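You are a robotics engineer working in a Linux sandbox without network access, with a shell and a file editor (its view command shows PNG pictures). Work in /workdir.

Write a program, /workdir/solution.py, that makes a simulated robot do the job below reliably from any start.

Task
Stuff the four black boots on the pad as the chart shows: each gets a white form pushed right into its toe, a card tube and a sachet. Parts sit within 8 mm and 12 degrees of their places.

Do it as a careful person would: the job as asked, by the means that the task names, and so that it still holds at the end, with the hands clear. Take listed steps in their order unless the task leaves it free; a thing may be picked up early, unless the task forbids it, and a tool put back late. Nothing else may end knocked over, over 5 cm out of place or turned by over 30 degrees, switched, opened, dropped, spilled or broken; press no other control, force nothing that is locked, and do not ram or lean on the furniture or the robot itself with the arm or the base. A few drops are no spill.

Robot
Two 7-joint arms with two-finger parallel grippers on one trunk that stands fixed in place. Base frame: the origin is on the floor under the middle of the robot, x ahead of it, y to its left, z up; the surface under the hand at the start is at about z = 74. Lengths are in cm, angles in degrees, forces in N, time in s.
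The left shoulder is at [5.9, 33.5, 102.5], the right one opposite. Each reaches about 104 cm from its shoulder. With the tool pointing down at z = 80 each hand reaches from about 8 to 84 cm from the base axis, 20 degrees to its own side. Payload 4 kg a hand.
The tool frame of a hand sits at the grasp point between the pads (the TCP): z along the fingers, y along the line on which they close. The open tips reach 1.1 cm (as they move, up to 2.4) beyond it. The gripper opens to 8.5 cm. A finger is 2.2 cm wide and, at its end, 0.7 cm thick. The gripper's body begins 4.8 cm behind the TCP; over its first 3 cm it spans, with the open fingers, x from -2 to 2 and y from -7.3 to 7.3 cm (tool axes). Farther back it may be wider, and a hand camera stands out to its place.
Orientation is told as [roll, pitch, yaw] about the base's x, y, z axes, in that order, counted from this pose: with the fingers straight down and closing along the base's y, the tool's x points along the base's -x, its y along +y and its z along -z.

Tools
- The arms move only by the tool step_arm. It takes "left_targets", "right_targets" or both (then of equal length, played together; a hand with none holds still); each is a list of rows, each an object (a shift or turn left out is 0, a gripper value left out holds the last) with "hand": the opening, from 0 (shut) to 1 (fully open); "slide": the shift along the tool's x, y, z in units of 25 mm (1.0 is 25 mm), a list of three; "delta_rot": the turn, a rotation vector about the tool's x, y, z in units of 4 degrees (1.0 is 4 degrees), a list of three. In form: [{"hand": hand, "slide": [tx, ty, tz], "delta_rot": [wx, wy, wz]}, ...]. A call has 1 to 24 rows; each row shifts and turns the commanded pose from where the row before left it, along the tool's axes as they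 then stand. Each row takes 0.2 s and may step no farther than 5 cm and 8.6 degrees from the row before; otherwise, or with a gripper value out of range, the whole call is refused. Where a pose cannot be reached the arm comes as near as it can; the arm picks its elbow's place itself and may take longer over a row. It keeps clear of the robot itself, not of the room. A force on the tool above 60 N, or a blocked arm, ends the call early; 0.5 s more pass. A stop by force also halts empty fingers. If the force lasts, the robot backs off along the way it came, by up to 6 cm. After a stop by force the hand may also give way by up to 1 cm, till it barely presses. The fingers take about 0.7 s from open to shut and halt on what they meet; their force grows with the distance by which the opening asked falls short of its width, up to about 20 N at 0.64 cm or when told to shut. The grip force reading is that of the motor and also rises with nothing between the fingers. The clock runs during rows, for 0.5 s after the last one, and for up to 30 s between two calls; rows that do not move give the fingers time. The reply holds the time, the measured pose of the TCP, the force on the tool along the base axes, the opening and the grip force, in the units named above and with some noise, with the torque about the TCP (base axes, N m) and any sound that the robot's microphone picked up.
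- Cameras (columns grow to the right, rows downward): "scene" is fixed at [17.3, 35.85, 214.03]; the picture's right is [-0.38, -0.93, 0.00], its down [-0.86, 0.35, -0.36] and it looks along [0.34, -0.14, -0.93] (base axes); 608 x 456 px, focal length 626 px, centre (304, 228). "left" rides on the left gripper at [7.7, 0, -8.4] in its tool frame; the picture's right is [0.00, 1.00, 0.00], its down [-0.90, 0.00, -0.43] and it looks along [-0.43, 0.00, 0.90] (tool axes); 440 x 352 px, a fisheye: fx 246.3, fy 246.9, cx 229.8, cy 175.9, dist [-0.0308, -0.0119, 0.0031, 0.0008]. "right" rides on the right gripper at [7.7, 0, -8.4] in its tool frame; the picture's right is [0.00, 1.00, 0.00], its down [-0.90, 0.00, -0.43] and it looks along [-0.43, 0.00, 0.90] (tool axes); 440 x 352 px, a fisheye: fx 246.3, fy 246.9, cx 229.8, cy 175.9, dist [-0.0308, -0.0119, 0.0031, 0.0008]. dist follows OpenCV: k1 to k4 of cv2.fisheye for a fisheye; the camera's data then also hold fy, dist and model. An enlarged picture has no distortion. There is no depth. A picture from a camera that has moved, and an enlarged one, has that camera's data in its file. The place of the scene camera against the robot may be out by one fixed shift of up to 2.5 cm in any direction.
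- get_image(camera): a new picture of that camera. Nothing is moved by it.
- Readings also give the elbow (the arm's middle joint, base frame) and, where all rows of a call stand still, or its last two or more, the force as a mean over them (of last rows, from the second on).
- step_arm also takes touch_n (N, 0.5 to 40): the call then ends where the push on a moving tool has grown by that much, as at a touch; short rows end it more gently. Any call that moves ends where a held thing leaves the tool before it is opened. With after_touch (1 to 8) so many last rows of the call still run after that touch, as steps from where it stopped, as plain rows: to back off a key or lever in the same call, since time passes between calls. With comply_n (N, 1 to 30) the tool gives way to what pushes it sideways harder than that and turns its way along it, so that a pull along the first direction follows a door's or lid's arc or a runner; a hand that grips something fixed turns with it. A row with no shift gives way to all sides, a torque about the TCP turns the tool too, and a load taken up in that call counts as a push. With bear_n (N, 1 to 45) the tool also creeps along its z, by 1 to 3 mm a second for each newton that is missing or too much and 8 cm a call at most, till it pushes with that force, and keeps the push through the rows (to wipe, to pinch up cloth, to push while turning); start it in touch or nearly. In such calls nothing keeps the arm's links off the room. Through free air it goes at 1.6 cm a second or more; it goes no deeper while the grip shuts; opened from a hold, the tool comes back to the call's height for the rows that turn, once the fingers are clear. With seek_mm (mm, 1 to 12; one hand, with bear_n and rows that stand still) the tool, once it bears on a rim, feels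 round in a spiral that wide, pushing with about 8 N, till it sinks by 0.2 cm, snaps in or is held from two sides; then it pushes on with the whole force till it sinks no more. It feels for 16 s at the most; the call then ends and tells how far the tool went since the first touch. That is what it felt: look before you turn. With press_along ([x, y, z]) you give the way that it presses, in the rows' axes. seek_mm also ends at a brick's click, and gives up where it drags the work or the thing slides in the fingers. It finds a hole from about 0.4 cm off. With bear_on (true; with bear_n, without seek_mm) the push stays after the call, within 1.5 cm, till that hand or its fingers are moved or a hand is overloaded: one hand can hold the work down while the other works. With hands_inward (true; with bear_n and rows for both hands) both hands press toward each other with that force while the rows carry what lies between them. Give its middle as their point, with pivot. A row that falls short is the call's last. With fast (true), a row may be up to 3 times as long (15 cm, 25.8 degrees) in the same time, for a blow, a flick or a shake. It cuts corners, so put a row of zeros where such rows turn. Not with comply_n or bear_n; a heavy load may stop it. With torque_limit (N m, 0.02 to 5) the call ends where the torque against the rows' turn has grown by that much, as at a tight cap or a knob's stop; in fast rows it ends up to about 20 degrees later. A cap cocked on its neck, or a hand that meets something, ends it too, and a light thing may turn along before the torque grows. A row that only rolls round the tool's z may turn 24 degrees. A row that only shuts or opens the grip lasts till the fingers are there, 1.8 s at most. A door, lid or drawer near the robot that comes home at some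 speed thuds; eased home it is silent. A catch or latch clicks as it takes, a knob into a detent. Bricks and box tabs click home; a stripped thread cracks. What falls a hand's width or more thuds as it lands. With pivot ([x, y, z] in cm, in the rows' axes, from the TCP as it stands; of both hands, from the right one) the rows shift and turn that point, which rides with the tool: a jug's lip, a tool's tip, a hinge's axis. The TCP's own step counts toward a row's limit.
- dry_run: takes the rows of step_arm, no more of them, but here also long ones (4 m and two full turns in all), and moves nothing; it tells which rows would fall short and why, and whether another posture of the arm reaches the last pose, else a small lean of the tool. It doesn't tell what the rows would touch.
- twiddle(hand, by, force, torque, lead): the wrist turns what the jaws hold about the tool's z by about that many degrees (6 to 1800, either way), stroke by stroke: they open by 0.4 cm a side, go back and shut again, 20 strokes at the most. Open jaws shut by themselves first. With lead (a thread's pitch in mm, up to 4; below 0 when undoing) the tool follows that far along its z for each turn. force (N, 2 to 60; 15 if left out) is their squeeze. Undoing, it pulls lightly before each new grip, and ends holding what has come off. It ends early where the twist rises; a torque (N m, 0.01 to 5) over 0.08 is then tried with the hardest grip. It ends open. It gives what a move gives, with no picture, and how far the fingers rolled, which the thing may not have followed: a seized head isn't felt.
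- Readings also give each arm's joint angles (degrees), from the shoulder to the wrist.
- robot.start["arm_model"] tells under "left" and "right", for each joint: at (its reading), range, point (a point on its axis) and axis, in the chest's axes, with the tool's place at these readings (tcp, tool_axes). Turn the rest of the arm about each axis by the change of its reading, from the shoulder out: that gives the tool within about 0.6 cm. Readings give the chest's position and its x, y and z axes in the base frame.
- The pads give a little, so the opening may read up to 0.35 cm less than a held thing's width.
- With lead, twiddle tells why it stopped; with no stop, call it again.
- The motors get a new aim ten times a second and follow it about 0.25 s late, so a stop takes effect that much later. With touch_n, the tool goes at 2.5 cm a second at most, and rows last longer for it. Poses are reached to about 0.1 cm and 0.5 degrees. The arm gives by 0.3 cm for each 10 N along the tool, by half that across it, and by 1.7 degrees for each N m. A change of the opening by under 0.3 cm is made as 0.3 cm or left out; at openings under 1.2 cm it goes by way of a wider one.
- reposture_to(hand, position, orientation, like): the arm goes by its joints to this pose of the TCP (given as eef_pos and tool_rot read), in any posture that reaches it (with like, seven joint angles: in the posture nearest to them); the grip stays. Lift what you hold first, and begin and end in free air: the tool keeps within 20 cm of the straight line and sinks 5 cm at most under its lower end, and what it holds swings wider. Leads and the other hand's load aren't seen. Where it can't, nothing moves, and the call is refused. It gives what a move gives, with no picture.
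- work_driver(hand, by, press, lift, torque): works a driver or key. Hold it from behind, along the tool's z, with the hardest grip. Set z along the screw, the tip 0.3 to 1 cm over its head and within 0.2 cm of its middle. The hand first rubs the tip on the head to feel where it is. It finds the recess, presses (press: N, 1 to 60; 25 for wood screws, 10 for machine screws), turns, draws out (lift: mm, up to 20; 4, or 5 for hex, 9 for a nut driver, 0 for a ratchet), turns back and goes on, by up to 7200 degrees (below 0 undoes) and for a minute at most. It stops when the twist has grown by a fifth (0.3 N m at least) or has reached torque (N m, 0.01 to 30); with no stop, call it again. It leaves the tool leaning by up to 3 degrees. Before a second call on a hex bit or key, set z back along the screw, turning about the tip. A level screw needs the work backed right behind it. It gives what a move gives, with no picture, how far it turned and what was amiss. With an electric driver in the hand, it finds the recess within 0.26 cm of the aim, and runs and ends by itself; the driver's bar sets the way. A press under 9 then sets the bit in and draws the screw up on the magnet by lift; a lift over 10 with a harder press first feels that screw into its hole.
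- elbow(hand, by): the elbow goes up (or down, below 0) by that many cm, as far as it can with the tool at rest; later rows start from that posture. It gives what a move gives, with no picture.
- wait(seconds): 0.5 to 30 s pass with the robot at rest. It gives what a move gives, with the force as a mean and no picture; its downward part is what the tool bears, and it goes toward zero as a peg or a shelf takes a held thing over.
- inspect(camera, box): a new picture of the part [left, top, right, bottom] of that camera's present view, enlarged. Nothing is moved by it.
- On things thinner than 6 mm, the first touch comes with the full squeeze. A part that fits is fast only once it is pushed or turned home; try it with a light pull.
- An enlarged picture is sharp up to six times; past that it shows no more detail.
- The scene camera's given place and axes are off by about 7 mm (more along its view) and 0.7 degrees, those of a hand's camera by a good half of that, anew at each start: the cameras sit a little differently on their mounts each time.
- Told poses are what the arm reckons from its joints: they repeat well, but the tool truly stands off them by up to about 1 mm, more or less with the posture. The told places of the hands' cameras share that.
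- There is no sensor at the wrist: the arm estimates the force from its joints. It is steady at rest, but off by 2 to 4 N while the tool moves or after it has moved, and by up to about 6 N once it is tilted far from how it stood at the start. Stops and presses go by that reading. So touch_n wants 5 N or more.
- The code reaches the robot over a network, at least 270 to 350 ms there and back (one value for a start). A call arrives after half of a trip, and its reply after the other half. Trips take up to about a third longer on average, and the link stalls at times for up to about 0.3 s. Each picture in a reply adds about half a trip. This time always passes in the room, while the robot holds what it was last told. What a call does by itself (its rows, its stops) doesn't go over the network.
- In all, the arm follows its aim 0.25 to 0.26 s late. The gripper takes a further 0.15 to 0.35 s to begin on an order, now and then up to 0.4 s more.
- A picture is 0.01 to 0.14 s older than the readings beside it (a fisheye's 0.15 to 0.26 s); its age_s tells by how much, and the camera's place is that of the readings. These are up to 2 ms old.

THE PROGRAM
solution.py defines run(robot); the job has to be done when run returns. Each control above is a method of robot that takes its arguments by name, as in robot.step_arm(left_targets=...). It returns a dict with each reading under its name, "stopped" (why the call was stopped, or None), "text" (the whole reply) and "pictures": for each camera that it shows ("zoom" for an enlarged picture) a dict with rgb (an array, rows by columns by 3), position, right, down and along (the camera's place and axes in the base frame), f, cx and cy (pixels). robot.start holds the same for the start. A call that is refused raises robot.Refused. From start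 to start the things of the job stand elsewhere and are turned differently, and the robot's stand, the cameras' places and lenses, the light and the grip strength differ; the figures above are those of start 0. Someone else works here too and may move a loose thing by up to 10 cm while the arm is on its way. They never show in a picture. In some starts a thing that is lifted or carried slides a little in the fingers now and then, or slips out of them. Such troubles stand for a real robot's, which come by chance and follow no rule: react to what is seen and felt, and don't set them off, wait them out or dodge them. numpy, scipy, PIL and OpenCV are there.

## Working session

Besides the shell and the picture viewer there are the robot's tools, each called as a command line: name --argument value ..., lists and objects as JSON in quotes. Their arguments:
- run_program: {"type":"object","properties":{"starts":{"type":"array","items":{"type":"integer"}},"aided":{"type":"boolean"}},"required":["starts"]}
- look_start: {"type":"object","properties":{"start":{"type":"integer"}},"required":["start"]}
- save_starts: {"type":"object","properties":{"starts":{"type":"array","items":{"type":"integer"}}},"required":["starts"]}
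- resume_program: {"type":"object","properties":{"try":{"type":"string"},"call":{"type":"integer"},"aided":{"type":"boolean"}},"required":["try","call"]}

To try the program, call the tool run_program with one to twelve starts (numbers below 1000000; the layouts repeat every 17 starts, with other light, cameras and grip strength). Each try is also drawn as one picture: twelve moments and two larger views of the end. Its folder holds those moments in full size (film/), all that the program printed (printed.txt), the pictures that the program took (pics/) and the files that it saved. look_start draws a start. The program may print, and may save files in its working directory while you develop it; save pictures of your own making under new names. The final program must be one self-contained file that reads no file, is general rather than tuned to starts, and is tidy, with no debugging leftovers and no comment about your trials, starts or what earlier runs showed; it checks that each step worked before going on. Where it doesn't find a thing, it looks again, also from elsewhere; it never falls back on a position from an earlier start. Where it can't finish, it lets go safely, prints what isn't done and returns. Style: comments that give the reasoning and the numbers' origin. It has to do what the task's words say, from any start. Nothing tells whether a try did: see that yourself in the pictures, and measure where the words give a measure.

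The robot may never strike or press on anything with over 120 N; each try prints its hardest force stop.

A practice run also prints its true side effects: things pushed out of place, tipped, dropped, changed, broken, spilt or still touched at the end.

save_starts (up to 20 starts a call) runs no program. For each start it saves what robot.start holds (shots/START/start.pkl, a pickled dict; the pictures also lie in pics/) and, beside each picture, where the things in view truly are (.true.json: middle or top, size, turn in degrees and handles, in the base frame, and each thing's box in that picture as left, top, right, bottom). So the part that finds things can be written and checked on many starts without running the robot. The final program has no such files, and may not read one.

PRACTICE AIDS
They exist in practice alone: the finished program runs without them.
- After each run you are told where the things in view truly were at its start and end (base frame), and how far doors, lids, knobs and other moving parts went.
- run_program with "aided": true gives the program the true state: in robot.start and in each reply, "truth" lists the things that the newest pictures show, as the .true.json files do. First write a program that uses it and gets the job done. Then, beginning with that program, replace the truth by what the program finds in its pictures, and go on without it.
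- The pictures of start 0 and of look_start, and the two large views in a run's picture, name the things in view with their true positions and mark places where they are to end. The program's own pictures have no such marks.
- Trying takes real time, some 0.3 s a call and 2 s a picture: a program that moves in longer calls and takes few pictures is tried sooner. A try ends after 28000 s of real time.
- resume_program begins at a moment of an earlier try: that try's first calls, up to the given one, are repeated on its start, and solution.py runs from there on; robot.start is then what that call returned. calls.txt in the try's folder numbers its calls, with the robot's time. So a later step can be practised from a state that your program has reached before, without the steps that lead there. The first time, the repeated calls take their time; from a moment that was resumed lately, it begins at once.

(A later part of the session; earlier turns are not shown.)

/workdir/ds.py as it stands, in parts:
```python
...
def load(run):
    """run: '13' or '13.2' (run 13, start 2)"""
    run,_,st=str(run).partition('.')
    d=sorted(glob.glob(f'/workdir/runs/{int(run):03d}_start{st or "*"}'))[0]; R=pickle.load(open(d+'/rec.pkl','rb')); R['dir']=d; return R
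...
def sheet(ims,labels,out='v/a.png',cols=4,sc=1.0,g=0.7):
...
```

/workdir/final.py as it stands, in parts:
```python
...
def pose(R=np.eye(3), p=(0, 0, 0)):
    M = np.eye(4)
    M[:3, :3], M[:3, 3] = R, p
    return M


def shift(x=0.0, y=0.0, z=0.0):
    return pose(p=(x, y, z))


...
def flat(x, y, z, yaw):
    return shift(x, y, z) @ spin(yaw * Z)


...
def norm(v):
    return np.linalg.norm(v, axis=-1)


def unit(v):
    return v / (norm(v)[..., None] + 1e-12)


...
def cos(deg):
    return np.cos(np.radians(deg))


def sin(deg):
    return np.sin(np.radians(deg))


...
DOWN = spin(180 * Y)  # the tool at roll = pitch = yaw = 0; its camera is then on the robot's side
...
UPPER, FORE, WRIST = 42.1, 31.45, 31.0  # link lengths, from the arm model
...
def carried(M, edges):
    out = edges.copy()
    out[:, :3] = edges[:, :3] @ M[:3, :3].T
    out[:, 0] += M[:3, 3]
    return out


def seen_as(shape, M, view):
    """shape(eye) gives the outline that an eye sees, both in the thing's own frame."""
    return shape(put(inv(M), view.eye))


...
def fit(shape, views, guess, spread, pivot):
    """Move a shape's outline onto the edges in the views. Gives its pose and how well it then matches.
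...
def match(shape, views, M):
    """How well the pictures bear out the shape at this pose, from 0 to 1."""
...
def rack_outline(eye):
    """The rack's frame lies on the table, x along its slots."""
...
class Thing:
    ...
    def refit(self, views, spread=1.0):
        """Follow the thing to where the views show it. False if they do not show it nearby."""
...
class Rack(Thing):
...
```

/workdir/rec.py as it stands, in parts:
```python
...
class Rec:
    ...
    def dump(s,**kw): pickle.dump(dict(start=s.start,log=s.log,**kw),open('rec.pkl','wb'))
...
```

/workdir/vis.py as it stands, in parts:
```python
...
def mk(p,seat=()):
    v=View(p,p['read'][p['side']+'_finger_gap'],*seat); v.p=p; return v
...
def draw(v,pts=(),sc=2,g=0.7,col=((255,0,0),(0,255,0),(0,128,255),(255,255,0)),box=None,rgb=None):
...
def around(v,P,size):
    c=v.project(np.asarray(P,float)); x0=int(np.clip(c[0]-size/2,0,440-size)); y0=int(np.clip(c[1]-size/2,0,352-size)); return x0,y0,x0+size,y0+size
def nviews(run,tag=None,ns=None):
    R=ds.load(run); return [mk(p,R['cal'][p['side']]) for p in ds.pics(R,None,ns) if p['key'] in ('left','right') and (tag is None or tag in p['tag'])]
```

```bash
cd /workdir; for s in 2 5 11; do echo == $s; grep -v "boot 0\.\|tube_in\|refit boot" runs/028_start$s/log.txt | cut -c1-210 | sed -n 2,75p; done
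```

```text
== 2
[5] survey.would_reach dry: right hand would fall short: row 10, 11, 12, 13, 14, 15, 16, 17, 18, 19 (row 10: joint 6, 7 at its end (1 is at the shoulder); short by 1.2 cm and 7.0 degrees; 
[16] survey.would_reach dry: right hand would fall short: row 19, 20, 21, 22, 23, 24 (row 19: joint 6, 7 at its end (1 is at the shoulder); short by 0.4 cm and 4.0 degrees; another posture 
[65] stock boot[47. 35.]0.90 boot[46. 24.]0.88 boot[45. 10.]0.89 boot[44. -1.]0.83 tube[ 63. -30.]0.84 tube[ 66. -17.]0.83 tube[ 56. -20.]0.81 tube[ 54. -36.]0.78 rack[ 45. -20.]0.66 form[65. 62.]0.60 form[62. 
[71] refit tube 0.76 [ 55.97 -20.21  82.  ] -15.0 err [-0.03  0.09] yaw -129.0 tilt 0
[74] took tube left gap 5.47 tilt 20
[77] DROPPED tube 5 18 0
[77] PRINT Trouble: the tube slipped out.
[90] rummage [ 55.94 -21.98  88.7 ] tube[ 62.6 -29.6  82. ]0.89[0. 0. 1.] tube[ 53.6 -36.5  82. ]0.85[0. 0. 1.] tube[ 66.3 -17.5  82. ]0.73[0. 0. 1.] tube[ 62.  -13.9  76.8]0.67[-1.  0.  0.]
[98] refit tube 0.72 [ 66.33 -17.47  82.  ] -15.0 err [-0.07  0.13] yaw -128.0 tilt 0
[101] took tube left gap 5.47 tilt 30
[105] hold 0.72 [-3.65  0.    7.17] gap 5.45 err [0.   0.05] yaw -145.0 tilt 2 boot (np.float64(0.8598971488520031), array([-0.11,  0.2 ]))
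[113] RESULT tube_step True t 223.9
[121] refit tube 0.84 [ 62.66 -29.62  82.  ] 0.0 err [-0.14  0.08] yaw 161.0 tilt 0
[124] took tube right gap 5.4 tilt 20
[126] bring_tube.grip said: ['heard: thud']
[127] DROPPED tube 8 18 0
[127] PRINT Trouble: the tube slipped out.
[138] rummage [ 63.75 -30.96  90.89] tube[ 64.6 -30.4  82. ]0.87[0. 0. 1.] tube[ 53.6 -36.5  82. ]0.86[0. 0. 1.] tube[ 62.  -13.9  76.8]0.67[-1.  0.  0.]
[144] refit tube 0.87 [ 64.61 -30.4   82.  ] 0.0 err [-0.09  0.2 ] yaw 167.0 tilt 0
[147] took tube right gap 5.4 tilt 20
[151] hold 0.63 [-2.5   0.    7.71] gap 5.4 err [-0.01  0.08] yaw -168.0 tilt 2 boot (np.float64(0.9216291183582721), array([-0.17,  0.1 ]))
[159] RESULT tube_step True t 306.6
[166] has_sachet False 1.00
[171] refit rack 0.70 [ 44.79 -19.55  76.  ] 90.9 
[177] refit rack 0.56 [ 44.73 -19.65  76.  ] 91.4 
[180] took sachet left gap 0.77 tilt 0
[183] DROPPED sachet 2 0 9
[183] PRINT Trouble: the sachet slipped out.
[194] rummage [42.13 -9.87 82.66] sachet[ 42.3 -23.2  77. ]0.94[0. 0. 1.] sachet[ 47.1 -15.9  77. ]0.87[-0.03  0.04  1.  ] sachet[41.6 -9.9 77. ]0.86[-0.96  0.04 -0.28] sachet[ 47.4 -23.1  77. ]0.74[0. 0. 1.] s
[198] has_sachet False 0.97
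[201] refit rack 0.65 [ 44.76 -19.59  76.  ] 91.7 
[204] took sachet left gap 0.77 tilt 3
[210] let_go.grip said: ['heard: thud']
[215] has_sachet True 0.65
[215] sachet_lean 11 0.35
[215] RESULT sachet_step True t 413.0
[219] has_sachet False 1.00
[222] refit rack 0.72 [ 44.66 -19.69  76.  ] 91.5 
[225] took sachet left gap 0.77 tilt 0
[228] DROPPED sachet 3 10 4
[228] PRINT Trouble: the sachet slipped out.
[230] recover said: ['left hand out of reach, approached as far as the arm can: row 2 (row 2: joint 4 at its end (1 is at the shoulder); short by 1.6 cm and 0.0 degrees)']
[242] rummage [ 44.2  -25.33  83.42] sachet[ 47.2 -23.1  77. ]0.90[0. 0. 1.] sachet[ 42.5 -25.7  76.5]0.86[0.   1.   0.02] sachet[ 29.6 -20.7  77. ]0.71[0. 0. 1.] sachet[ 27.5 -20.6  72.4]0.61[-1.    0.07  0.01
[246] has_sachet False 0.90
[253] refit rack 0.70 [ 44.62 -19.71  76.  ] 91.4 
[256] took sachet left gap 0.77 tilt 0
[262] let_go.grip said: ['heard: thud']
[267] has_sachet True 0.63
[267] sachet_lean 17 0.25
[267] RESULT sachet_step True t 514.4
== 5
[35] survey.would_reach dry: left hand would fall short: row 21, 22, 23, 24 (row 21: joint 6, 7 at its end (1 is at the shoulder); short by 0.5 cm and 5.0 degrees; another posture of the ar
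[63] stock boot[51. 30.]0.90 boot[51. 19.]0.86 boot[50.  5.]0.88 boot[50. -6.]0.86 tube[ 64. -23.]0.73 tube[ 81. -16.]0.72 tube[ 62. -39.]0.69 tube[ 82. -28.]0.68 rack[ 53. -23.]0.54 form[67. 55.]0.48 form[66. 
[69] refit tube 0.72 [ 64.   -23.03  82.  ] -30.0 err [0.   0.07] yaw -104.0 tilt 0
[72] took tube left gap 5.36 tilt 30
[74] bring_tube.grip said: ['heard: thud']
[75] DROPPED tube 5 18 0
[75] PRINT Trouble: the tube slipped out.
[77] recover said: ['left hand out of reach, approached as far as the arm can: row 4 (row 4: joint 4 at its end (1 is at the shoulder); short by 1.1 cm and 0.0 degrees)']
[89] rummage [ 62.3  -23.6   88.61] tube[ 61.8 -38.6  82. ]0.76[0. 0. 1.] tube[ 60.8 -23.8  82. ]0.74[0. 0. 1.]
[97] refit tube 0.75 [ 60.9  -23.58  82.  ] 0.0 err [0.   0.02] yaw -104.0 tilt 0
[100] took tube left gap 5.36 tilt 40
[103] hold 0.62 [-4.69  0.    6.44] gap 5.36 err [-0.02  0.04] yaw -76.0 tilt 2 boot (np.float64(0.8110854710760295), array([-0.13,  0.11]))
[111] RESULT tube_step True t 222.9
[119] refit tube 0.84 [ 80.53 -16.42  82.  ] 15.0 err [-0.07 -0.12] yaw -4.0 tilt 0
[122] took tube right gap 5.4 tilt 20
[123] tube_step.bring_tube said: ['right hand out of reach, approached as far as the arm can: row 5 (row 5: joint 4 at its end (1 is at the shoulder); short by 0.1 cm and 6.0 degrees)']
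[124] bring_tube.grip said: ['heard: thud']
[125] DROPPED tube 8 18 0
[125] PRINT Trouble: the tube slipped out.
[127] recover said: ['right hand out of reach, approached as far as the arm can: row 4 (row 4: joint 4 at its end (1 is at the shoulder); short by 1.6 cm and 0.0 degrees)']
[136] rummage [ 80.13 -16.6   90.36] tube[ 82.4 -28.2  82. ]0.77[0. 0. 1.] tube[ 71.9 -24.6  76.8]0.69[-1.  0.  0.]
[142] refit tube 0.74 [ 82.4  -28.15  82.  ] 0.0 err [-0.   -0.05] yaw -163.0 tilt 0
[145] took tube right gap 5.36 tilt 20
[149] hold 0.66 [-2.5   0.    7.71] gap 5.32 err [-0.06 -0.04] yaw -137.0 tilt 1 boot (np.float64(0.8058921172697896), array([-0.16,  0.02]))
[157] RESULT tube_step True t 310.3
[163] has_sachet False 1.00
[168] refit rack 0.63 [ 52.63 -22.79  76.  ] 90.3 
[174] refit rack 0.57 [ 52.58 -22.58  76.  ] 90.2 
[177] took sachet left gap 0.75 tilt 0
[178] sachet_step.bring_sachet said: ['left hand out of reach, approached as far as the arm can: row 3 (row 3: joint 4 at its end (1 is at the shoulder); short by 1.8 cm and 0.0 degrees)']
[180] DROPPED sachet 2 0 9
[180] PRINT Trouble: the sachet slipped out.
[182] recover said: ['left hand out of reach, approached as far as the arm can: row 2 (row 2: joint 4 at its end (1 is at the shoulder); short by 1.6 cm and 0.0 degrees)']
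[194] rummage [ 53.   -19.67  82.57] sachet[ 55.1 -26.3  77. ]0.87[0. 0. 1.] sachet[ 54.3 -19.4  78.7]0.65[-0.99  0.15  0.02] sachet[ 50.3 -26.6  75.9]0.65[-0.99  0.13 -0.1 ] sachet[ 51.1 -15.   76. ]0.51[-1.  
[200] has_sachet False 0.97
[203] refit rack 0.55 [ 52.73 -22.58  76.  ] 90.3 
[206] took sachet left gap 0.75 tilt 15
[212] let_go.grip said: ['heard: thud']
[217] has_sachet True 0.38
[217] sachet_lean 25 0.80
[222] took tube left gap 5.32 tilt 8
[228] SHIFTED 1
[232] has_sachet True 0.66
[232] sachet_lean 12 0.15
[232] RESULT sachet_step True t 461.5
[236] has_sachet False 1.00
[240] refit rack 0.57 [ 52.68 -22.57  76.  ] 89.8 
[241] bring_sachet.take stopped: stopped in row 11 (left hand): the force on the tool changed by as much as was asked; the 
[241] PRINT Trouble: the hand met something.
[253] rummage [ 51.14 -14.93  76.03] sachet[ 50.1 -26.1  77. ]0.90[0. 0. 1.] sachet[ 54.7 -19.3  77.4]0.69[-0.96 -0.14  0.25] sachet[ 49.4 -15.2  77.7]0.53[-0.7   0.01  0.72] sachet[44.6 -5.1 78. ]0.52[-0.76 -0
[257] has_sachet False 0.96
[260] refit rack 0.68 [ 52.61 -22.58  76.  ] 90.2 
[263] took sachet left gap 0.75 tilt 15
[265] bring_sachet.grip said: ['heard: thud']
[266] DROPPED sachet 3 10 4
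[266] PRINT Trouble: the sachet slipped out.
[280] rummage [ 47.34 -25.59  83.44] sachet[ 55.  -19.1  77. ]0.72[0. 0. 1.] sachet[ 50.8 -15.   75.9]0.52[-0.96 -0.29 -0.04] sachet[ 31.7 -28.7  76. ]0.51[-0.96  0.01 -0.28]
[284] has_sachet False 0.90
[287] refit rack 0.76 [ 52.62 -22.76  76.  ] 90.5 
[289] PRINT Trouble: the sachet is not between the fingers.
[300] rummage [ 54.98 -19.26  77.05] sachet[ 51.6 -20.   76.5]0.90[-0.01  1.    0.03] sachet[ 55.3 -19.1  77. ]0.88[0. 0. 1.] sachet[ 51.  -14.9  76. ]0.56[-1.   -0.02  0.09] sachet[ 53.3 -20.6  74.3]0.52[-0.3 
[304] has_sachet False 0.89
[307] refit rack 0.67 [ 52.83 -22.73  76.  ] 90.4 
[310] took sachet right gap 0.75 tilt 15
[316] let_go.grip said: ['heard: thud']
[321] has_sachet True 0.38
[321] sachet_lean 16 0.50
[321] RESULT sachet_step True t 651.1
== 11
[14] survey.would_reach dry: right hand would fall short: row 19, 20, 21, 22, 23, 24 (row 19: joint 6, 7 at its end (1 is at the shoulder); short by 0.4 cm and 4.0 degrees; another posture 
[36] survey.would_reach dry: left hand would fall short: row 21, 22, 23, 24 (row 21: joint 6, 7 at its end (1 is at the shoulder); short by 0.5 cm and 5.0 degrees; another posture of the ar
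[64] stock boot[48. 35.]0.70 boot[48. 23.]0.68 boot[48. 10.]0.66 boot[48. -2.]0.70 tube[ 54. -20.]0.77 tube[ 62. -36.]0.76 tube[ 63. -21.]0.74 tube[ 63. -13.]0.73 rack[ 42. -21.]0.69 form[62. 47.]0.57 form[62. 
[70] refit tube 0.69 [ 62.82 -12.39  82.  ] -30.0 err [0.02 0.01] yaw -137.0 tilt 0
[73] took tube left gap 5.36 tilt 20
[76] DROPPED tube 5 18 0
[76] PRINT Trouble: the tube slipped out.
[89] rummage [ 61.39 -13.45  88.63] tube[ 54.1 -19.8  82. ]0.74[0. 0. 1.] tube[ 62.9 -21.3  82. ]0.72[0. 0. 1.] tube[ 60.3 -13.6  82. ]0.71[0. 0. 1.]
[97] refit tube 0.67 [ 60.48 -13.34  82.  ] -75.0 err [0.08 0.06] yaw -128.0 tilt 0
[100] took tube left gap 5.42 tilt 20
[103] hold 0.80 [-2.5   0.    7.71] gap 5.42 err [-0.02 -0.  ] yaw -83.0 tilt 2 boot (np.float64(0.8531913516844511), array([-0.09,  0.07]))
[111] RESULT tube_step True t 226.5
[117] refit tube 0.66 [ 54.22 -19.58  82.  ] 0.0 err [0.02 0.02] yaw -83.0 tilt 0
[120] took tube left gap 5.42 tilt 20
[122] bring_tube.grip said: ['heard: thud']
[123] DROPPED tube 8 18 0
[123] PRINT Trouble: the tube slipped out.
[136] rummage [ 54.69 -21.28  90.78] tube[ 62.1 -36.3  82. ]0.77[0. 0. 1.] tube[ 62.2 -13.8  76.8]0.63[-1.  0.  0.]
[142] refit tube 0.79 [ 62.94 -21.28  82.  ] 0.0 err [-0.06 -0.18] yaw -174.0 tilt 0
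[145] took tube right gap 5.49 tilt 20
[148] hold 0.65 [-2.5   0.    7.71] gap 5.49 err [ 0.02 -0.08] yaw -144.0 tilt 2 boot (np.float64(0.8589007064542554), array([-0.12,  0.03]))
[156] RESULT tube_step True t 315.7
[163] has_sachet False 1.00
[168] refit rack 0.64 [ 42.16 -20.9   76.  ] 78.8 
[174] refit rack 0.42 [ 42.16 -20.9   76.  ] 78.8 
[174] PRINT Trouble: the rack is not where it was.
[185] rummage [ 40.44 -16.92  77.05]
[194] rummage [ 40.44 -16.92  77.05] sachet[ 40.4 -16.5  77. ]0.98[0. 0. 1.] sachet[ 42.1 -18.4  71.1]0.97[-0.96  0.19  0.22] sachet[ 39.  -23.5  77. ]0.96[0. 0. 1.] sachet[ 45.4 -17.7  77. ]0.71[0. 0. 1.] sach
[198] has_sachet False 0.94
[201] refit sachet 0.00 [ 40.41 -16.55  77.05] 79.5 err [-0.09  0.15] yaw -101.0 tilt 0
[201] PRINT Trouble: the sachet is not where it was.
[212] rummage [ 40.41 -16.55  77.05]
[221] rummage [ 40.41 -16.55  77.05] sachet[ 40.4 -16.5  77. ]0.98[0. 0. 1.] sachet[ 42.  -18.4  71.4]0.96[-0.95  0.18  0.26] sachet[ 39.  -23.5  77. ]0.95[0. 0. 1.] sachet[ 45.4 -17.6  76.6]0.88[-0.01 -0.02  1
[225] has_sachet False 0.96
[228] refit sachet 0.00 [ 40.39 -16.54  77.05] 80.1 err [-0.11  0.16] yaw -101.0 tilt 0
[228] PRINT Trouble: the sachet is not where it was.
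[239] rummage [ 40.39 -16.54  77.05]
[248] rummage [ 40.39 -16.54  77.05] sachet[ 40.4 -16.5  77. ]0.99[0. 0. 1.] sachet[ 42.  -18.3  71.5]0.97[-0.96  0.17  0.24] sachet[ 39.  -23.5  77. ]0.94[0. 0. 1.] sachet[ 45.4 -17.6  77. ]0.74[0. 0. 1.] sach
[252] has_sachet False 0.95
[255] refit sachet 0.00 [ 40.44 -16.54  77.05] 79.9 err [-0.06  0.16] yaw -101.0 tilt 0
[255] PRINT Trouble: the sachet is not where it was.
[266] rummage [ 40.44 -16.54  77.05]
[275] rummage [ 40.44 -16.54  77.05] sachet[ 40.4 -16.5  77. ]0.98[0. 0. 1.] sachet[ 42.2 -18.5  70.8]0.98[-0.96  0.19  0.21] sachet[ 39.  -23.4  77. ]0.96[0. 0. 1.] sachet[ 43.9 -24.7  77. ]0.72[0. 0. 1.] sach
[279] has_sachet False 0.95
[282] refit sachet 0.00 [ 40.4  -16.49  77.05] 79.8 err [-0.1   0.21] yaw -101.0 tilt 0
[282] PRINT Trouble: the sachet is not where it was.
[293] rummage [ 40.4  -16.49  77.05]
[302] rummage [ 40.4  -16.49  77.05] sachet[ 40.4 -16.5  77. ]0.97[0. 0. 1.] sachet[ 42.2 -18.6  70.7]0.97[-0.95  0.19  0.23] sachet[ 39.  -23.5  77. ]0.96[0. 0. 1.] sachet[ 45.5 -17.6  76.5]0.88[ 0.   -0.03  1
[302] RESULT sachet_step False t 588.4
[306] has_sachet False 1.00
[309] refit sachet 0.00 [ 40.42 -16.55  77.05] 79.7 err [-0.08  0.15] yaw -101.0 tilt 0
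[309] PRINT Trouble: the sachet is not where it was.
[320] rummage [ 40.42 -16.55  77.05]
[329] rummage [ 40.42 -16.55  77.05] sachet[ 40.4 -16.5  77. ]0.98[0. 0. 1.] sachet[ 42.1 -18.4  71.4]0.97[-0.95  0.17  0.24] sachet[ 39.1 -23.5  77. ]0.95[0. 0. 1.] sachet[ 45.5 -17.6  76.5]0.86[-0.   -0.02  1
[333] has_sachet False 0.98
[336] refit sachet 0.00 [ 40.43 -16.55  77.05] 79.7 err [-0.07  0.15] yaw -101.0 tilt 0
[336] PRINT Trouble: the sachet is not where it was.
[347] rummage [ 40.43 -16.55  77.05]
[356] rummage [ 40.43 -16.55  77.05] sachet[ 40.4 -16.6  77. ]0.98[0. 0. 1.] sachet[ 42.  -18.4  71.3]0.96[-0.95  0.18  0.24] sachet[ 39.  -23.5  77. ]0.95[0. 0. 1.] sachet[ 44.1 -24.7  76.6]0.86[-0.01  0.04  1
[360] has_sachet False 0.97
[363] refit sachet 0.00 [ 40.4  -16.56  77.05] 79.5 err [-0.1   0.14] yaw -101.0 tilt 0
[363] PRINT Trouble: the sachet is not where it was.
[374] rummage [ 40.4  -16.56  77.05]
[383] rummage [ 40.4  -16.56  77.05] sachet[ 40.4 -16.6  77. ]0.97[0. 0. 1.] sachet[ 41.9 -18.2  71.9]0.96[-0.95  0.17  0.26] sachet[ 39.  -23.5  77. ]0.94[0. 0. 1.] sachet[ 45.4 -17.6  77. ]0.72[0. 0. 1.] sach
[387] has_sachet False 0.97
[390] refit sachet 0.00 [ 40.4  -16.56  77.05] 80.1 err [-0.1   0.14] yaw -101.0 tilt 0
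[390] PRINT Trouble: the sachet is not where it was.
[401] rummage [ 40.4  -16.56  77.05]
[410] rummage [ 40.4  -16.56  77.05] sachet[ 40.4 -16.5  77. ]0.98[0. 0. 1.] sachet[ 42.2 -18.6  70.8]0.96[-0.96  0.19  0.23] sachet[ 39.  -23.5  77. ]0.94[0. 0. 1.] sachet[ 44.  -24.7  76.7]0.86[-0.02  0.04  1
[414] has_sachet False 0.97
[417] bring_sachet.approach stopped: stopped in row 10 (left hand): the arm was blocked (upper arm on something outside); the c
[417] bring_sachet.approach said: ['the left upper arm leant on something, up to 64 N', 'hardest press of base, trunk or arm so far: 53 N', 'stops so far: 1']
[417] PRINT Trouble: the arm was stopped.
[418] recover.grip said: ['the left upper arm leant on something, up to 11 N', 'hardest press of base, trunk or arm so far: 53 N', 'stops so far: 1']
```

View /workdir/runs/028_start11/film.png

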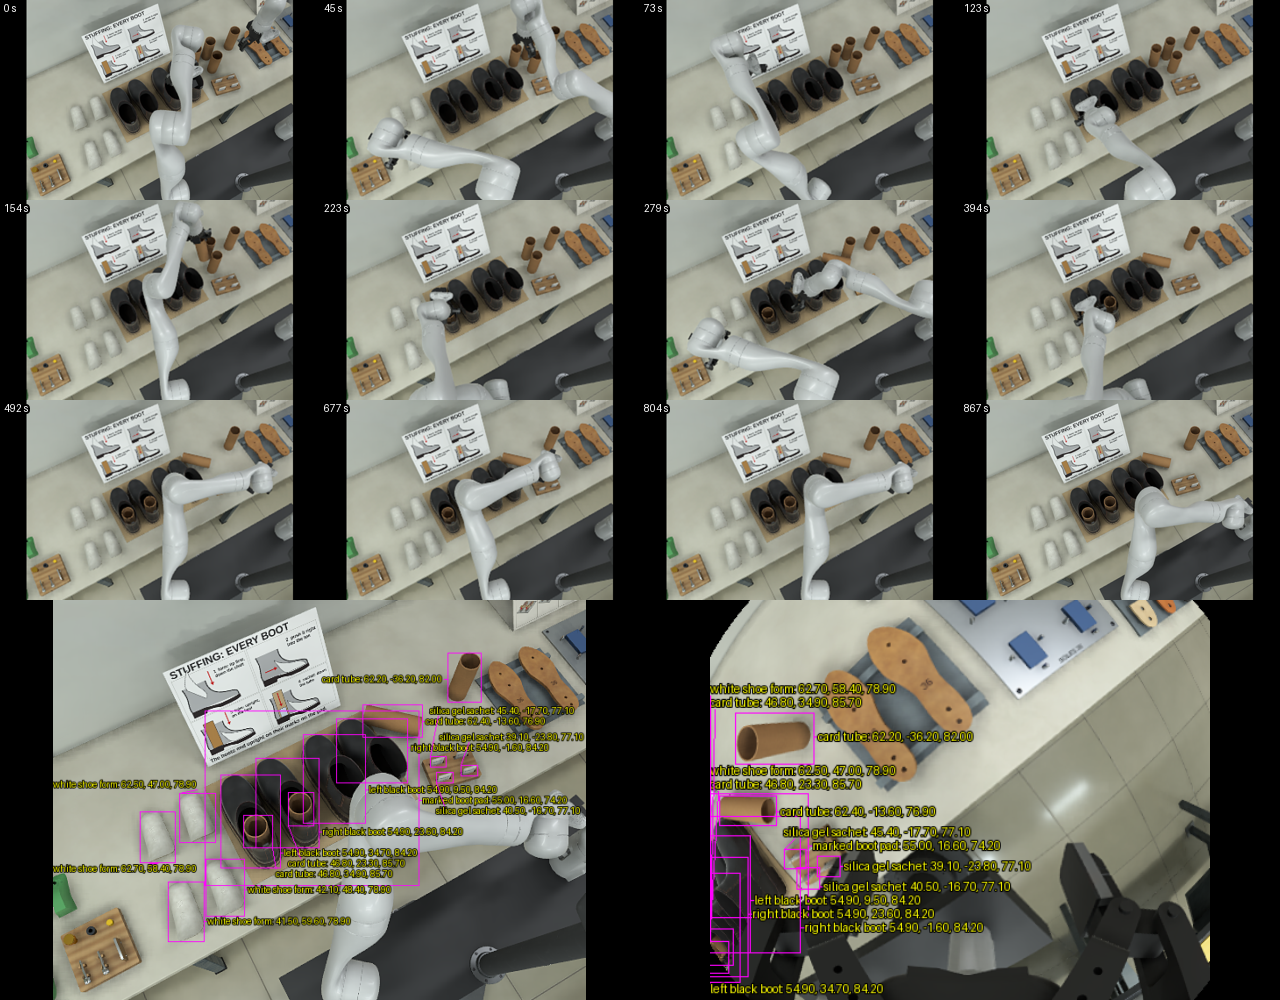

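```bash
cd /workdir; cat vis.py ds.py | head -90; python - <<'E'
import ds,glob,numpy as np
for d in sorted(glob.glob('runs/0[12]*')):
    try: R=ds.load(d.split('/')[1].replace('_start','.').lstrip('0'))
    except Exception as e: continue
    out=d[5:]
    for s in('left','right'):
        z=[(e['read'][s+'_elbow'][2],e['n'],e['tag']) for e in R['log'] if s+'_elbow' in e['read']]
        out+=f' {s} {min(z)}'
    if int(d[5:8])>=19: print(out)
E
```

```text
from final import *
import ds,pickle,os
np.set_printoptions(suppress=True,precision=2,linewidth=170)
RUNS=['12','13.1','13.2','13.3','13.4','14.19','14.5','14.6','14.7','14.8','14.9']
def mk(p,seat=()):
    v=View(p,p['read'][p['side']+'_finger_gap'],*seat); v.p=p; return v
def six(M): return np.r_[M[:3,3],turn_of(M)]
def mounts(R,fresh=False):
    f=R['dir']+'/mounts.pkl'
    if os.path.exists(f) and not fresh: return pickle.load(open(f,'rb'))
    out={}
    for side in ('left','right'):
        V=[mk(p) for p in ds.pics(R,'survey'+side)]; out[side]=calibrate(V)
    pickle.dump(out,open(f,'wb')); return out
def views(run,*tags):
    R=ds.load(run); m=mounts(R); return [mk(p,m[p['side']]) for t in tags for p in ds.pics(R,t) if p['side']!='scene']
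def truth(p,name,near=None):
    c=[t for t in p['truth'] if name in t['name']]
    return c if near is None else min(c,key=lambda t:norm(np.subtract(t['centre'][:len(near)],near)))
def draw(v,pts=(),sc=2,g=0.7,col=((255,0,0),(0,255,0),(0,128,255),(255,255,0)),box=None,rgb=None):
    im=(255*((v.rgb if rgb is None else rgb)/255.)**g).astype(np.uint8); o=np.zeros(2)
    if box is not None:
        x0,y0,x1,y1=[int(a) for a in box]; x0=max(x0,0);y0=max(y0,0); im=im[y0:y1,x0:x1]; o=np.array([x0,y0])
    im=cv2.resize(im,None,fx=sc,fy=sc,interpolation=cv2.INTER_CUBIC)
    for P,c in zip(pts,col):
        if len(P)==0: continue
        for q in (v.project(P) if P.shape[-1]==3 else P).reshape(-1,2): cv2.circle(im,tuple(((q-o+.5)*sc*4-2).round().astype(int).tolist()),4,c,-1,cv2.LINE_AA,2)
    return im
def around(v,P,size):
    c=v.project(np.asarray(P,float)); x0=int(np.clip(c[0]-size/2,0,440-size)); y0=int(np.clip(c[1]-size/2,0,352-size)); return x0,y0,x0+size,y0+size
def nviews(run,tag=None,ns=None):
    R=ds.load(run); return [mk(p,R['cal'][p['side']]) for p in ds.pics(R,None,ns) if p['key'] in ('left','right') and (tag is None or tag in p['tag'])]
import pickle,cv2,numpy as np,glob,sys
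def load(run):
    """run: '13' or '13.2' (run 13, start 2)"""
    run,_,st=str(run).partition('.')
    d=sorted(glob.glob(f'/workdir/runs/{int(run):03d}_start{st or "*"}'))[0]; R=pickle.load(open(d+'/rec.pkl','rb')); R['dir']=d; return R
def pics(R,tag=None,ns=None):
    out=[]
    for e in R['log']:
        if e['pics'] and (tag is None or e['tag'].startswith(tag)) and (ns is None or e['n'] in ns):
            for k,p in e['pics'].items(): out.append(dict(p,n=e['n'],tag=e['tag'],truth=e['truth'],read=e['read'],side=e['kw'].get('camera'),key=k))
    return out
def sheet(ims,labels,out='v/a.png',cols=4,sc=1.0,g=0.7):
    L=[]
    for im,l in zip(ims,labels):
        im=(255*(im/255.)**g).astype(np.uint8)
        if sc!=1: im=cv2.resize(im,None,fx=sc,fy=sc,interpolation=cv2.INTER_CUBIC if sc>1 else cv2.INTER_AREA)
        im=np.ascontiguousarray(im[...,::-1]); cv2.putText(im,l,(3,14),0,0.5,(0,255,255),1); L.append(im)
    H=max(i.shape[0] for i in L);W=max(i.shape[1] for i in L); M=np.zeros(((len(L)+cols-1)//cols*H,cols*W,3),np.uint8)
    for k,i in enumerate(L): M[k//cols*H:k//cols*H+i.shape[0],k%cols*W:k%cols*W+i.shape[1]]=i
    cv2.imwrite('/workdir/'+out,M)
if __name__=='__main__':
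    P=[]; a=sys.argv[2]
    for run in sys.argv[1].split(','):
        R=load(run)
        if a[0].isdigit():
            ns=set()
            for part in a.split(','):
                lo,_,hi=part.partition('-'); ns|=set(range(int(lo),int(hi or lo)+1))
            Q=pics(R,ns=ns)
        else:
            Q=[]
            for t in a.split(','):
                t,_,k=t.partition(':'); q=pics(R,t); Q+=q[int(k):][:1] if k else q
        P+=[dict(p,run=run) for p in Q]
    sheet([p['rgb'] for p in P],[f"{p['run']} {p['n']} {p['tag']}" for p in P],cols=int(sys.argv[3]) if len(sys.argv)>3 else 4,sc=float(sys.argv[4]) if len(sys.argv)>4 else 0.9,g=float(sys.argv[5]) if len(sys.argv)>5 else 0.7)
019_start22 left (87.4, 164, 'bring_form.approach') right (125.93, 260, 'bring_tube.take')
019_start25 left (93.69, 166, 'take.grip') right (127.4, 250, 'let_go.grip')
019_start30 left (89.0, 102, 'bring_form.approach') right (125.0, 259, 'bring_tube.take')
019_start31 left (86.92, 68, 'bring_form.approach') right (123.81, 257, 'bring_tube.take')
020_start23 left (89.0, 104, 'take.grip') right (130.3, 17, 'take_stock.survey')
020_start24 left (88.5, 103, 'bring_form.take') right (120.59, 248, 'bring_tube.take')
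020_start25 left (93.7, 164, 'bring_form.take') right (123.59, 258, 'take.grip')
020_start26 left (102.7, 184, 'bring_form.approach') right (124.91, 304, 'bring_sachet.take')
021_start25 left (144.51, 1, 'inspect.would_reach') right (134.71, 1, 'inspect.would_reach')
022_start24 left (144.48, 1, 'inspect.would_reach') right (123.09, 37, 'stand_tube')
023_start24 left (120.7, 91, 'bring_tube.take') right (120.69, 114, 'bring_tube.take')
023_start25 left (118.62, 269, 'bring_sachet.take') right (123.5, 132, 'bring_tube.take')
023_start26 left (122.09, 251, 'bring_sachet.take') right (121.99, 204, 'bring_sachet')
025_start25 left (144.51, 1, 'inspect.would_reach') right (134.71, 1, 'inspect.would_reach')
026_start101 left (113.8, 402, 'take.grip') right (122.11, 134, 'take.grip')
026_start24 left (114.6, 417, 'bring_sachet.take') right (120.61, 114, 'bring_tube.take')
026_start26 left (121.89, 328, 'take.grip') right (124.0, 155, 'bring_sachet.take')
026_start30 left (117.4, 349, 'bring_sachet.take') right (126.78, 181, 'take.grip')
027_start101 left (115.11, 405, 'bring_sachet.take') right (122.2, 132, 'bring_tube.take')
027_start24 left (116.29, 438, 'bring_sachet.take') right (120.8, 113, 'bring_tube.take')
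027_start26 left (122.09, 332, 'bring_sachet.take') right (123.69, 157, 'bring_sachet.take')
028_start11 left (97.3, 417, 'bring_sachet.approach') right (120.13, 20, 'take_stock.survey')
028_start2 left (112.48, 226, 'sachet_step.bring_sachet') right (131.9, 154, 'bring_tube.stand_tube')
028_start5 left (110.99, 204, 'bring_sachet.take') right (120.51, 123, 'tube_step.bring_tube')
```

```bash
cd /workdir; cat > t29.py <<'E'
from vis import *
import sys
def swing(R,e,s):
    rd=e['read']; j=np.array(R['start']['arm_model'][s]['point'])+R['start']['chest position']; sh=np.r_[j[0,:2],j[1,2]]
    M=pose(Rotation.from_euler('xyz',rd[s+'_tool_rot'],degrees=True).as_matrix(),rd[s+'_eef_pos'])@DOWN
    ee=unit(M[:3,3]-WRIST*M[:3,2]-sh); u=unit(Z-ee*ee[2]); v=np.array(rd[s+'_elbow'])-sh
    return np.degrees(np.arctan2(v@np.cross(ee,u),v@u)),M
if __name__=='__main__':
  for run,a,b in (('28.11',160,420),('19.31',55,175)):
    R=ds.load(run); last=None
    for e in R['log']:
        if a<=e['n']<=b and e['name'] in('step_arm','reposture_to'):
            sw,M=swing(R,e,'left')
            if last is None or abs(sw-last)>12 or e['read']['left_elbow'][2]<90: print(run,e['n'],e['tag'][-22:],round(sw),np.round(e['read']['left_elbow']),np.round(e['read']['left_joint angles']),M[:3,3].round(),M[:3,2].round(1)); last=sw
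E
python t29.py | head -70
```

```text
28.11 161 tube_step.inspect 1 [  5.  33. 144.] [-48.  -1. -44. 124.  -2.  31.   2.] [44. 35. 99.] [ 0.4  0.  -0.9]
28.11 172 bring_sachet.approach -34 [ 31.  13. 130.] [  40.   50.  -40.   53.   30.   85. -150.] [ 40. -17.  96.] [ 0.  0. -1.]
28.11 178 recover.rummage -46 [ 34.  27. 133.] [ 14.  44. -68.  91.  60.  55. -44.] [ 42. -14.  97.] [ 0.3 -0.3 -0.9]
28.11 254 bring_sachet.approach -33 [ 31.   5. 122.] [  50.   63.  -35.   44.   38.   92. -154.] [ 40. -17.  86.] [ 0.   0.3 -1. ]
28.11 265 recover.rummage -48 [ 32.  18. 132.] [ 31.  46. -68.  87.  61.  56. -43.] [ 30. -24.  97.] [ 0.2 -0.4 -0.9]
28.11 271 recover.rummage -35 [ 25.  35. 140.] [ -3.  28. -82. 118.  54.  43. -51.] [30. -4. 97.] [ 0.2 -0.4 -0.9]
28.11 274 recover.rummage -48 [ 32.  18. 132.] [ 31.  46. -68.  87.  61.  57. -43.] [ 30. -23.  97.] [ 0.2 -0.4 -0.9]
28.11 277 tube_step.inspect -34 [  8.  50. 141.] [-79.  26. -99. 124.  50.  45. -50.] [44. 35. 99.] [ 0.4  0.  -0.9]
28.11 286 recover.rummage -51 [ 36.  27. 132.] [ 13.  47. -73.  91.  64.  58. -47.] [ 42. -14.  97.] [ 0.3 -0.3 -0.9]
28.11 308 bring_sachet.approach -36 [ 34.  13. 126.] [  37.   56.  -42.   64.   36.   72. -156.] [ 40. -17.  86.] [ 0.  0. -1.]
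28.11 313 recover.rummage -50 [ 35.  27. 132.] [ 13.  46. -72.  91.  64.  58. -47.] [ 42. -14.  97.] [ 0.3 -0.3 -0.9]
28.11 335 bring_sachet.approach -36 [ 34.  13. 127.] [  37.   56.  -42.   64.   36.   72. -156.] [ 41. -17.  86.] [ 0.  0. -1.]
28.11 340 recover.rummage -50 [ 36.  27. 132.] [ 13.  46. -73.  91.  64.  58. -47.] [ 42. -14.  97.] [ 0.3 -0.3 -0.9]
28.11 362 bring_sachet.approach -36 [ 34.  13. 126.] [  37.   56.  -43.   64.   36.   72. -156.] [ 40. -17.  86.] [-0. -0. -1.]
28.11 367 recover.rummage -51 [ 36.  27. 132.] [ 13.  47. -73.  91.  64.  58. -47.] [ 42. -14.  97.] [ 0.3 -0.3 -0.9]
28.11 389 bring_sachet.approach -34 [ 31.   5. 122.] [  50.   64.  -35.   44.   38.   93. -154.] [ 40. -17.  86.] [ 0.   0.3 -1. ]
28.11 400 recover.rummage -47 [ 32.  19. 132.] [ 31.  46. -68.  87.  61.  56. -43.] [ 30. -24.  97.] [ 0.2 -0.4 -0.9]
28.11 406 recover.rummage -35 [ 25.  35. 140.] [ -3.  28. -82. 118.  55.  43. -52.] [30. -4. 97.] [ 0.2 -0.4 -0.9]
28.11 409 recover.rummage -47 [ 32.  18. 132.] [ 31.  46. -68.  87.  61.  56. -44.] [ 30. -24.  97.] [ 0.2 -0.4 -0.9]
28.11 412 tube_step.inspect -33 [ 13.  48. 141.] [-62.  24. -96. 122.  48.  43. -47.] [44. 24. 99.] [ 0.4 -0.1 -0.9]
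28.11 416 bring_sachet.approach -101 [ 47.  24. 108.] [  14.   84. -105.   60.   34.  107.   67.] [ 29.  -7. 100.] [-0.8 -0.1 -0.6]
19.31 56 take_stock.inspect -39 [ -1.  51. 140.] [-106.   29. -113.  130.   52.   48.  -55.] [38. 44. 99.] [ 0.4  0.1 -0.9]
19.31 62 take_stock -53 [ 14.  60. 134.] [-71.  43. -79.  83.  58.  68. -40.] [ 57.  63. 105.] [ 0.4  0.2 -0.9]
19.31 68 bring_form.approach -125 [-22.  60.  87.] [-134.  112. -118.  101.   51.   94.  110.] [20. 64. 88.] [ 0.7 -0.5 -0.5]
19.31 70 bring_form.approach -113 [-23.  60.  90.] [-135.  109. -104.  108.   51.   79.  112.] [24. 61. 85.] [ 0.7 -0.5 -0.5]
19.31 72 bring_form.take -109 [-23.  61.  90.] [-134.  108.  -98.  112.   53.   71.  112.] [27. 60. 83.] [ 0.7 -0.5 -0.5]
19.31 73 take.grip -109 [-23.  61.  90.] [-134.  108.  -98.  112.   53.   71.  112.] [27. 60. 83.] [ 0.7 -0.5 -0.5]
19.31 76 form_step.bring_form -66 [ 14.  62. 132.] [-73.  47. -89.  68.  20. 104.  62.] [ 43.  47. 113.] [-0.  -0.5 -0.9]
19.31 82 form_step.bring_form -81 [ -4.  69. 122.] [-103.   64. -102.  108.   35.   62.   74.] [ 41.  50. 100.] [ 0.4 -0.5 -0.8]
19.31 84 form_step.inspect -10 [ -1.  36. 144.] [-142.   11. -127.  129.   18.   33.  -16.] [38. 44. 99.] [ 0.4  0.1 -0.9]
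19.31 87 form_step.push_form 29 [ 25.  25. 139.] [-162.  -28. -124.   97.  -16.   78.  132.] [39. 45. 97.] [-0.2 -0.  -1. ]
19.31 99 bring_form.approach -38 [-12.  67. 119.] [-117.   68.  -40.   69.  -14.   86.  176.] [20. 79. 88.] [ 0.7 -0.5 -0.5]
19.31 101 bring_form.approach -53 [-15.  68. 115.] [-120.   74.  -54.   77.   -2.   74.  166.] [24. 76. 85.] [ 0.7 -0.5 -0.5]
19.31 107 form_step.bring_form -30 [ 13.  49. 141.] [-64.  25. -62.  80.  -6.  92.  73.] [ 43.  36. 113.] [-0.  -0.5 -0.9]
19.31 111 form_step.bring_form -43 [  7.  60. 135.] [-86.  41. -73. 129.   2.  21.  98.] [44. 36. 92.] [ 0.4 -0.5 -0.8]
19.31 115 form_step.inspect -3 [ -2.  34. 144.] [-158.   11. -156.  132.    7.   32.   -3.] [38. 34. 99.] [ 0.4  0.  -0.9]
19.31 118 form_step.push_form 19 [ 20.  24. 141.] [-153.  -22. -137.  100.  -12.   76.  109.] [39. 34. 97.] [-0.2 -0.  -1. ]
19.31 124 form_step.inspect -8 [ -2.  37. 144.] [-140.   12. -141.  132.   16.   33.  -13.] [38. 34. 99.] [ 0.4  0.  -0.9]
19.31 130 bring_form.approach -99 [-11.  72. 101.] [-112.   93.  -98.   98.   48.   61.  112.] [41. 65. 89.] [ 0.7 -0.5 -0.6]
19.31 138 form_step.bring_form -49 [ 20.  51. 138.] [-51.  34. -87.  82.  11.  86.  41.] [ 43.  22. 113.] [-0.1 -0.4 -0.9]
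19.31 142 form_step.bring_form -32 [ 16.  50. 140.] [-58.  29. -72. 135.  40.   8.  37.] [44. 22. 92.] [ 0.4 -0.4 -0.8]
19.31 144 form_step.bring_form -46 [  7.  56. 138.] [ -84.   34. -105.  129.   32.   30.   42.] [ 41.  24. 100.] [ 0.4 -0.4 -0.8]
19.31 146 form_step.inspect -8 [  3.  39. 144.] [-106.    9. -129.  129.   15.   32.  -12.] [38. 21. 99.] [ 0.4 -0.1 -0.9]
19.31 149 form_step.push_form 25 [ 17.  17. 140.] [-131.  -26. -130.   97.  -21.   80.   96.] [39. 20. 97.] [-0.2 -0.  -1. ]
19.31 161 bring_form.approach -29 [  4.  69. 124.] [-92.  60. -33.  84. -40.  56. 175.] [46. 75. 88.] [ 0.8 -0.4 -0.5]
19.31 163 bring_form.approach -42 [  3.  72. 119.] [-93.  67. -46.  85. -28.  44. 167.] [50. 72. 85.] [ 0.8 -0.3 -0.5]
19.31 169 form_step.bring_form -23 [ 16.  40. 143.] [-32.  18. -60.  82. -11.  77.  45.] [ 43.  11. 115.] [-0.  -0.5 -0.9]
```

```bash
cd /workdir; cat > t30.py <<'E'
from vis import *
R=ds.load('28.11'); V=nviews('28.11',ns={168,174,179,182,185})
M=flat(42.16,-20.9,74,78.8)
ims=[]
for v in V:
    E=carried(M,seen_as(rack_outline,M,v)); r=Rack(M); ok=r.refit([v],1.2); print(v.p['n'],v.p['side'],v.eye,r.score,r.centre,match(rack_outline,[v],M))
    ims.append(draw(v,[E[:,0]],sc=2,box=around(v,M[:3,3],220)))
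ds.sheet(ims,[str(v.p['n']) for v in V],cols=3,g=1)
E
python t30.py
```

```text
168 right [ 41.97 -21.32 101.89] 0.6385662477762296 [ 42.16 -20.9   76.  ] 0.6369622152254999
174 left [42.   -9.09 94.8 ] 0.41747358581451716 [ 42.16 -20.9   76.  ] 0.23311010305471683
179 left [ 44.66 -16.88 108.33] 0.6446858869050787 [ 42.44 -20.65  76.  ] 0.24772555744115074
182 left [ 31.64  -6.94 108.35] 0.5067115315821851 [ 42.21 -20.46  76.  ] 0.28116154230896384
185 left [ 31.49 -26.92 108.35] 0.5918705800462389 [ 42.05 -20.78  76.  ] 0.4861362674116473
```

View /workdir/v/a.png

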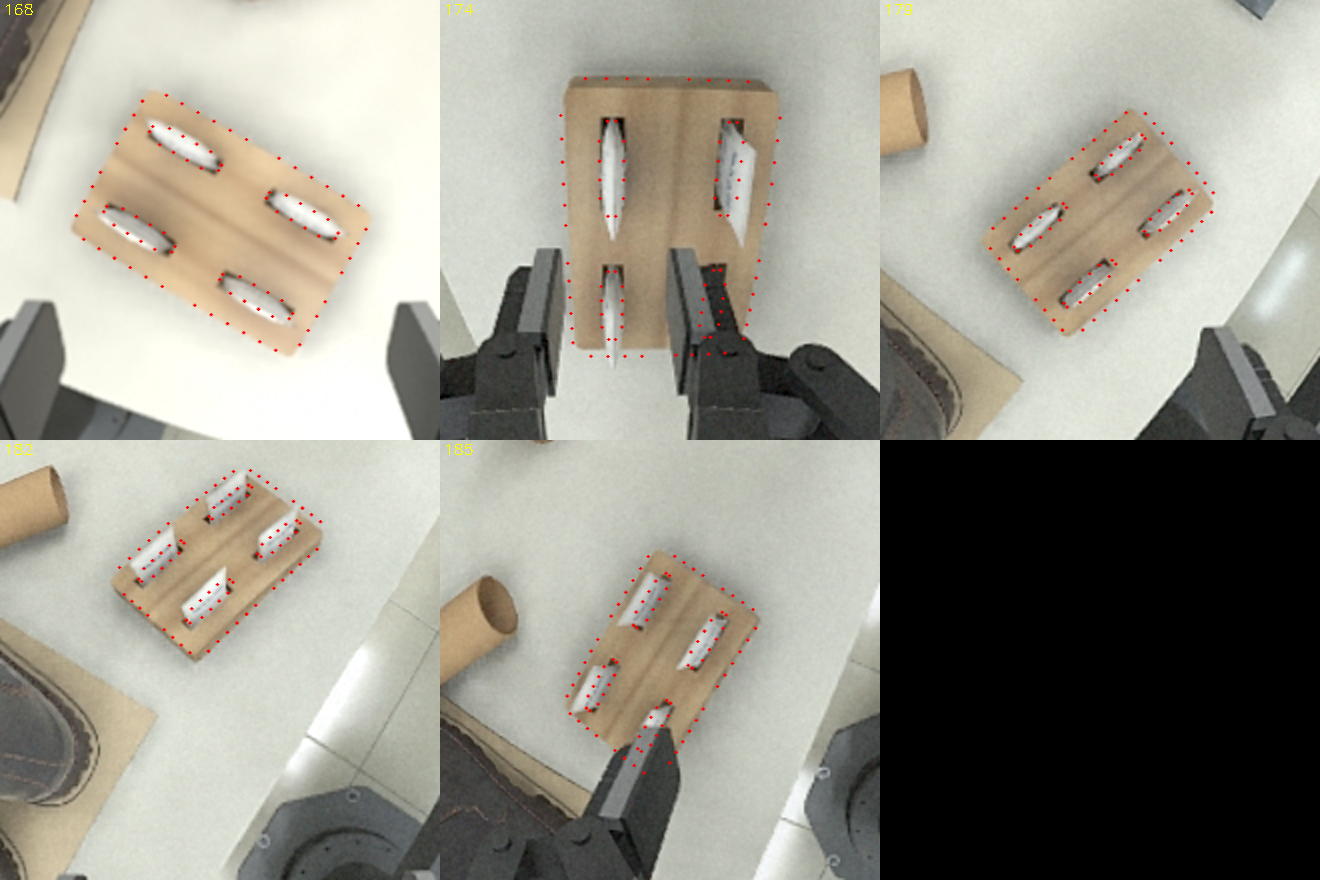

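```bash
cd /workdir; for k in rack tube form boot; do echo $k $(grep -h "refit $k" runs/0{19,20,21,22,23,25,26,27,28}*/log.txt | awk '{print $4}' | sort -n | head -14 | tr '\n' ' ') n=$(grep -h "refit $k" runs/0{19,20,21,22,23,25,26,27,28}*/log.txt | wc -l); done; echo hold $(grep -h " hold " runs/0{19,20,21,22,23,25,26,27,28}*/log.txt | awk '{print $3}' | sort -n | head -14 | tr '\n' ' '); echo holdboot $(grep -h " hold " runs/0{19,20,21,22,23,25,26,27,28}*/log.txt | sed 's/.*float64(//' | cut -c1-4 | sort -n | head -14 | tr '\n' ' '); grep -h "stock" runs/0{19,20,23,26,27,28}*/log.txt | grep -o "[a-z]*\[[^]]*\]0\.[0-9]*" | sed 's/\[.*\]/ /' | sort -k1,1 -k2,2n | awk '{c[$1]++; if(c[$1]<=8) s[$1]=s[$1]" "$2} END{for(k in s) print k,c[k],s[k]}'
cat > t31.py <<'E'
from vis import *
import glob,sys
rng=np.random.default_rng(0)
D=[]
for d in sorted(glob.glob('runs/0[12]*/rec.pkl')):
    run=d.split('/')[1].replace('_start','.').lstrip('0')
    if int(run.split('.')[0])<19: continue
    R=ds.load(run)
    if 'cal' not in R: continue
    L=[l for l in open(R['dir']+'/log.txt') if 'refit rack' in l]
    for l in L:
        n=int(l[1:l.index(']')]); w=l.replace('[',' ').replace(']',' ').split(); v=nviews(run,ns={n})
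        if v: D.append((run,n,v[0].p,R['cal'][v[0].p['side']],flat(float(w[4]),float(w[5]),74,float(w[7])),float(w[3])))
pickle.dump(D,open('racks.pkl','wb')); print(len(D))
E
python t31.py
```

```text
rack 0.42 0.55 0.55 0.56 0.56 0.57 0.57 0.57 0.57 0.57 0.58 0.60 0.60 0.60 n=88
tube 0.66 0.67 0.69 0.72 0.72 0.74 0.75 0.76 0.76 0.78 0.78 0.79 0.81 0.81 n=89
form 0.42 0.50 0.52 0.52 0.53 0.53 0.53 0.53 0.53 0.53 0.53 0.53 0.54 0.54 n=66
boot n=0
hold 0.35 0.41 0.41 0.42 0.44 0.44 0.45 0.45 0.46 0.47 0.47 0.48 0.49 0.49
holdboot 0.50 0.51 0.53 0.54 0.55 0.55 0.55 0.57 0.59 0.59 0.60 0.60 0.60 0.60
form 84  0.36 0.36 0.37 0.38 0.38 0.38 0.39 0.39
tube 84  0.68 0.69 0.69 0.70 0.70 0.70 0.71 0.71
boot 84  0.66 0.68 0.70 0.70 0.79 0.80 0.80 0.80
rack 21  0.54 0.57 0.57 0.57 0.58 0.58 0.58 0.59
88
```

```bash
cd /workdir; cat > t32.py <<'E'
from vis import *
D=pickle.load(open('racks.pkl','rb')); rng=np.random.default_rng(0)
outer=lambda eye:(lambda e:e[norm(e[:,2])>0.3])(rack_outline(eye))
T=[];Fa=[]
for run,n,p,cal,M,s in D:
    v=mk(p,cal); sp=(1.2,1.2,0,0,0,7.2)
    A,a=fit(rack_outline,[v],M,sp,shift(*M[:3,3])); B,b=fit(outer,[v],M,sp,shift(*M[:3,3])); T.append((a,match(outer,[v],A),b,norm(A[:3,3]-B[:3,3])))
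    if b<0.62 or a<0.5: print(run,n,np.round(T[-1],2))
    for k in range(3):
        t=rng.uniform(0,360); G=M@flat(*rng.uniform(2.5,10)*np.array([cos(t),sin(t)]),0,rng.uniform(-15,15))
        A,a=fit(rack_outline,[v],G,sp,shift(*G[:3,3]))
        if norm(A[:3,3]-M[:3,3])>1: Fa.append((a,match(outer,[v],A)))
T=np.array(T);Fa=np.array(Fa)
print('true',np.percentile(T,[0,2,10,50,100],axis=0).T); print('false',np.percentile(Fa,[50,90,98,100],axis=0).T)
E
time python t32.py; grep -n " hold 0.3\| hold 0.41" runs/0{19,20,23,26,27,28}*/log.txt | cut -c1-200
```

```text
28.11 174 [0.42 0.42 0.46 0.06]
28.5 240 [0.57 0.38 0.44 0.09]
true [[0.42 0.55 0.57 0.66 0.84]
 [0.38 0.58 0.73 0.79 0.89]
 [0.44 0.62 0.74 0.81 0.89]
 [0.   0.   0.01 0.02 0.09]]
false [[0.17 0.32 0.45 0.64]
 [0.05 0.33 0.46 0.54]]
runs/020_start26/log.txt:22:[107] hold 0.41 [-3.18 -0.87  9.94] gap 0.67 err [ 0.08 -0.09] yaw 5.0 tilt 55 boot (np.float64(0.6163936258818712), array([-0.2 , -0.06]))
runs/020_start26/log.txt:32:[138] hold 0.41 [-3.06 -0.87  9.98] gap 0.67 err [0.06 0.04] yaw 3.0 tilt 55 boot (np.float64(0.6386731266321536), array([-0.15,  0.02]))
runs/020_start26/log.txt:50:[193] hold 0.35 [-3.72 -0.81  9.69] gap 0.67 err [ 0.1  -0.03] yaw 5.0 tilt 55 boot (np.float64(0.651014214539657), array([-0.17,  0.02]))
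real	1m3.297s
user	1m2.417s
sys	0m1.223s
```

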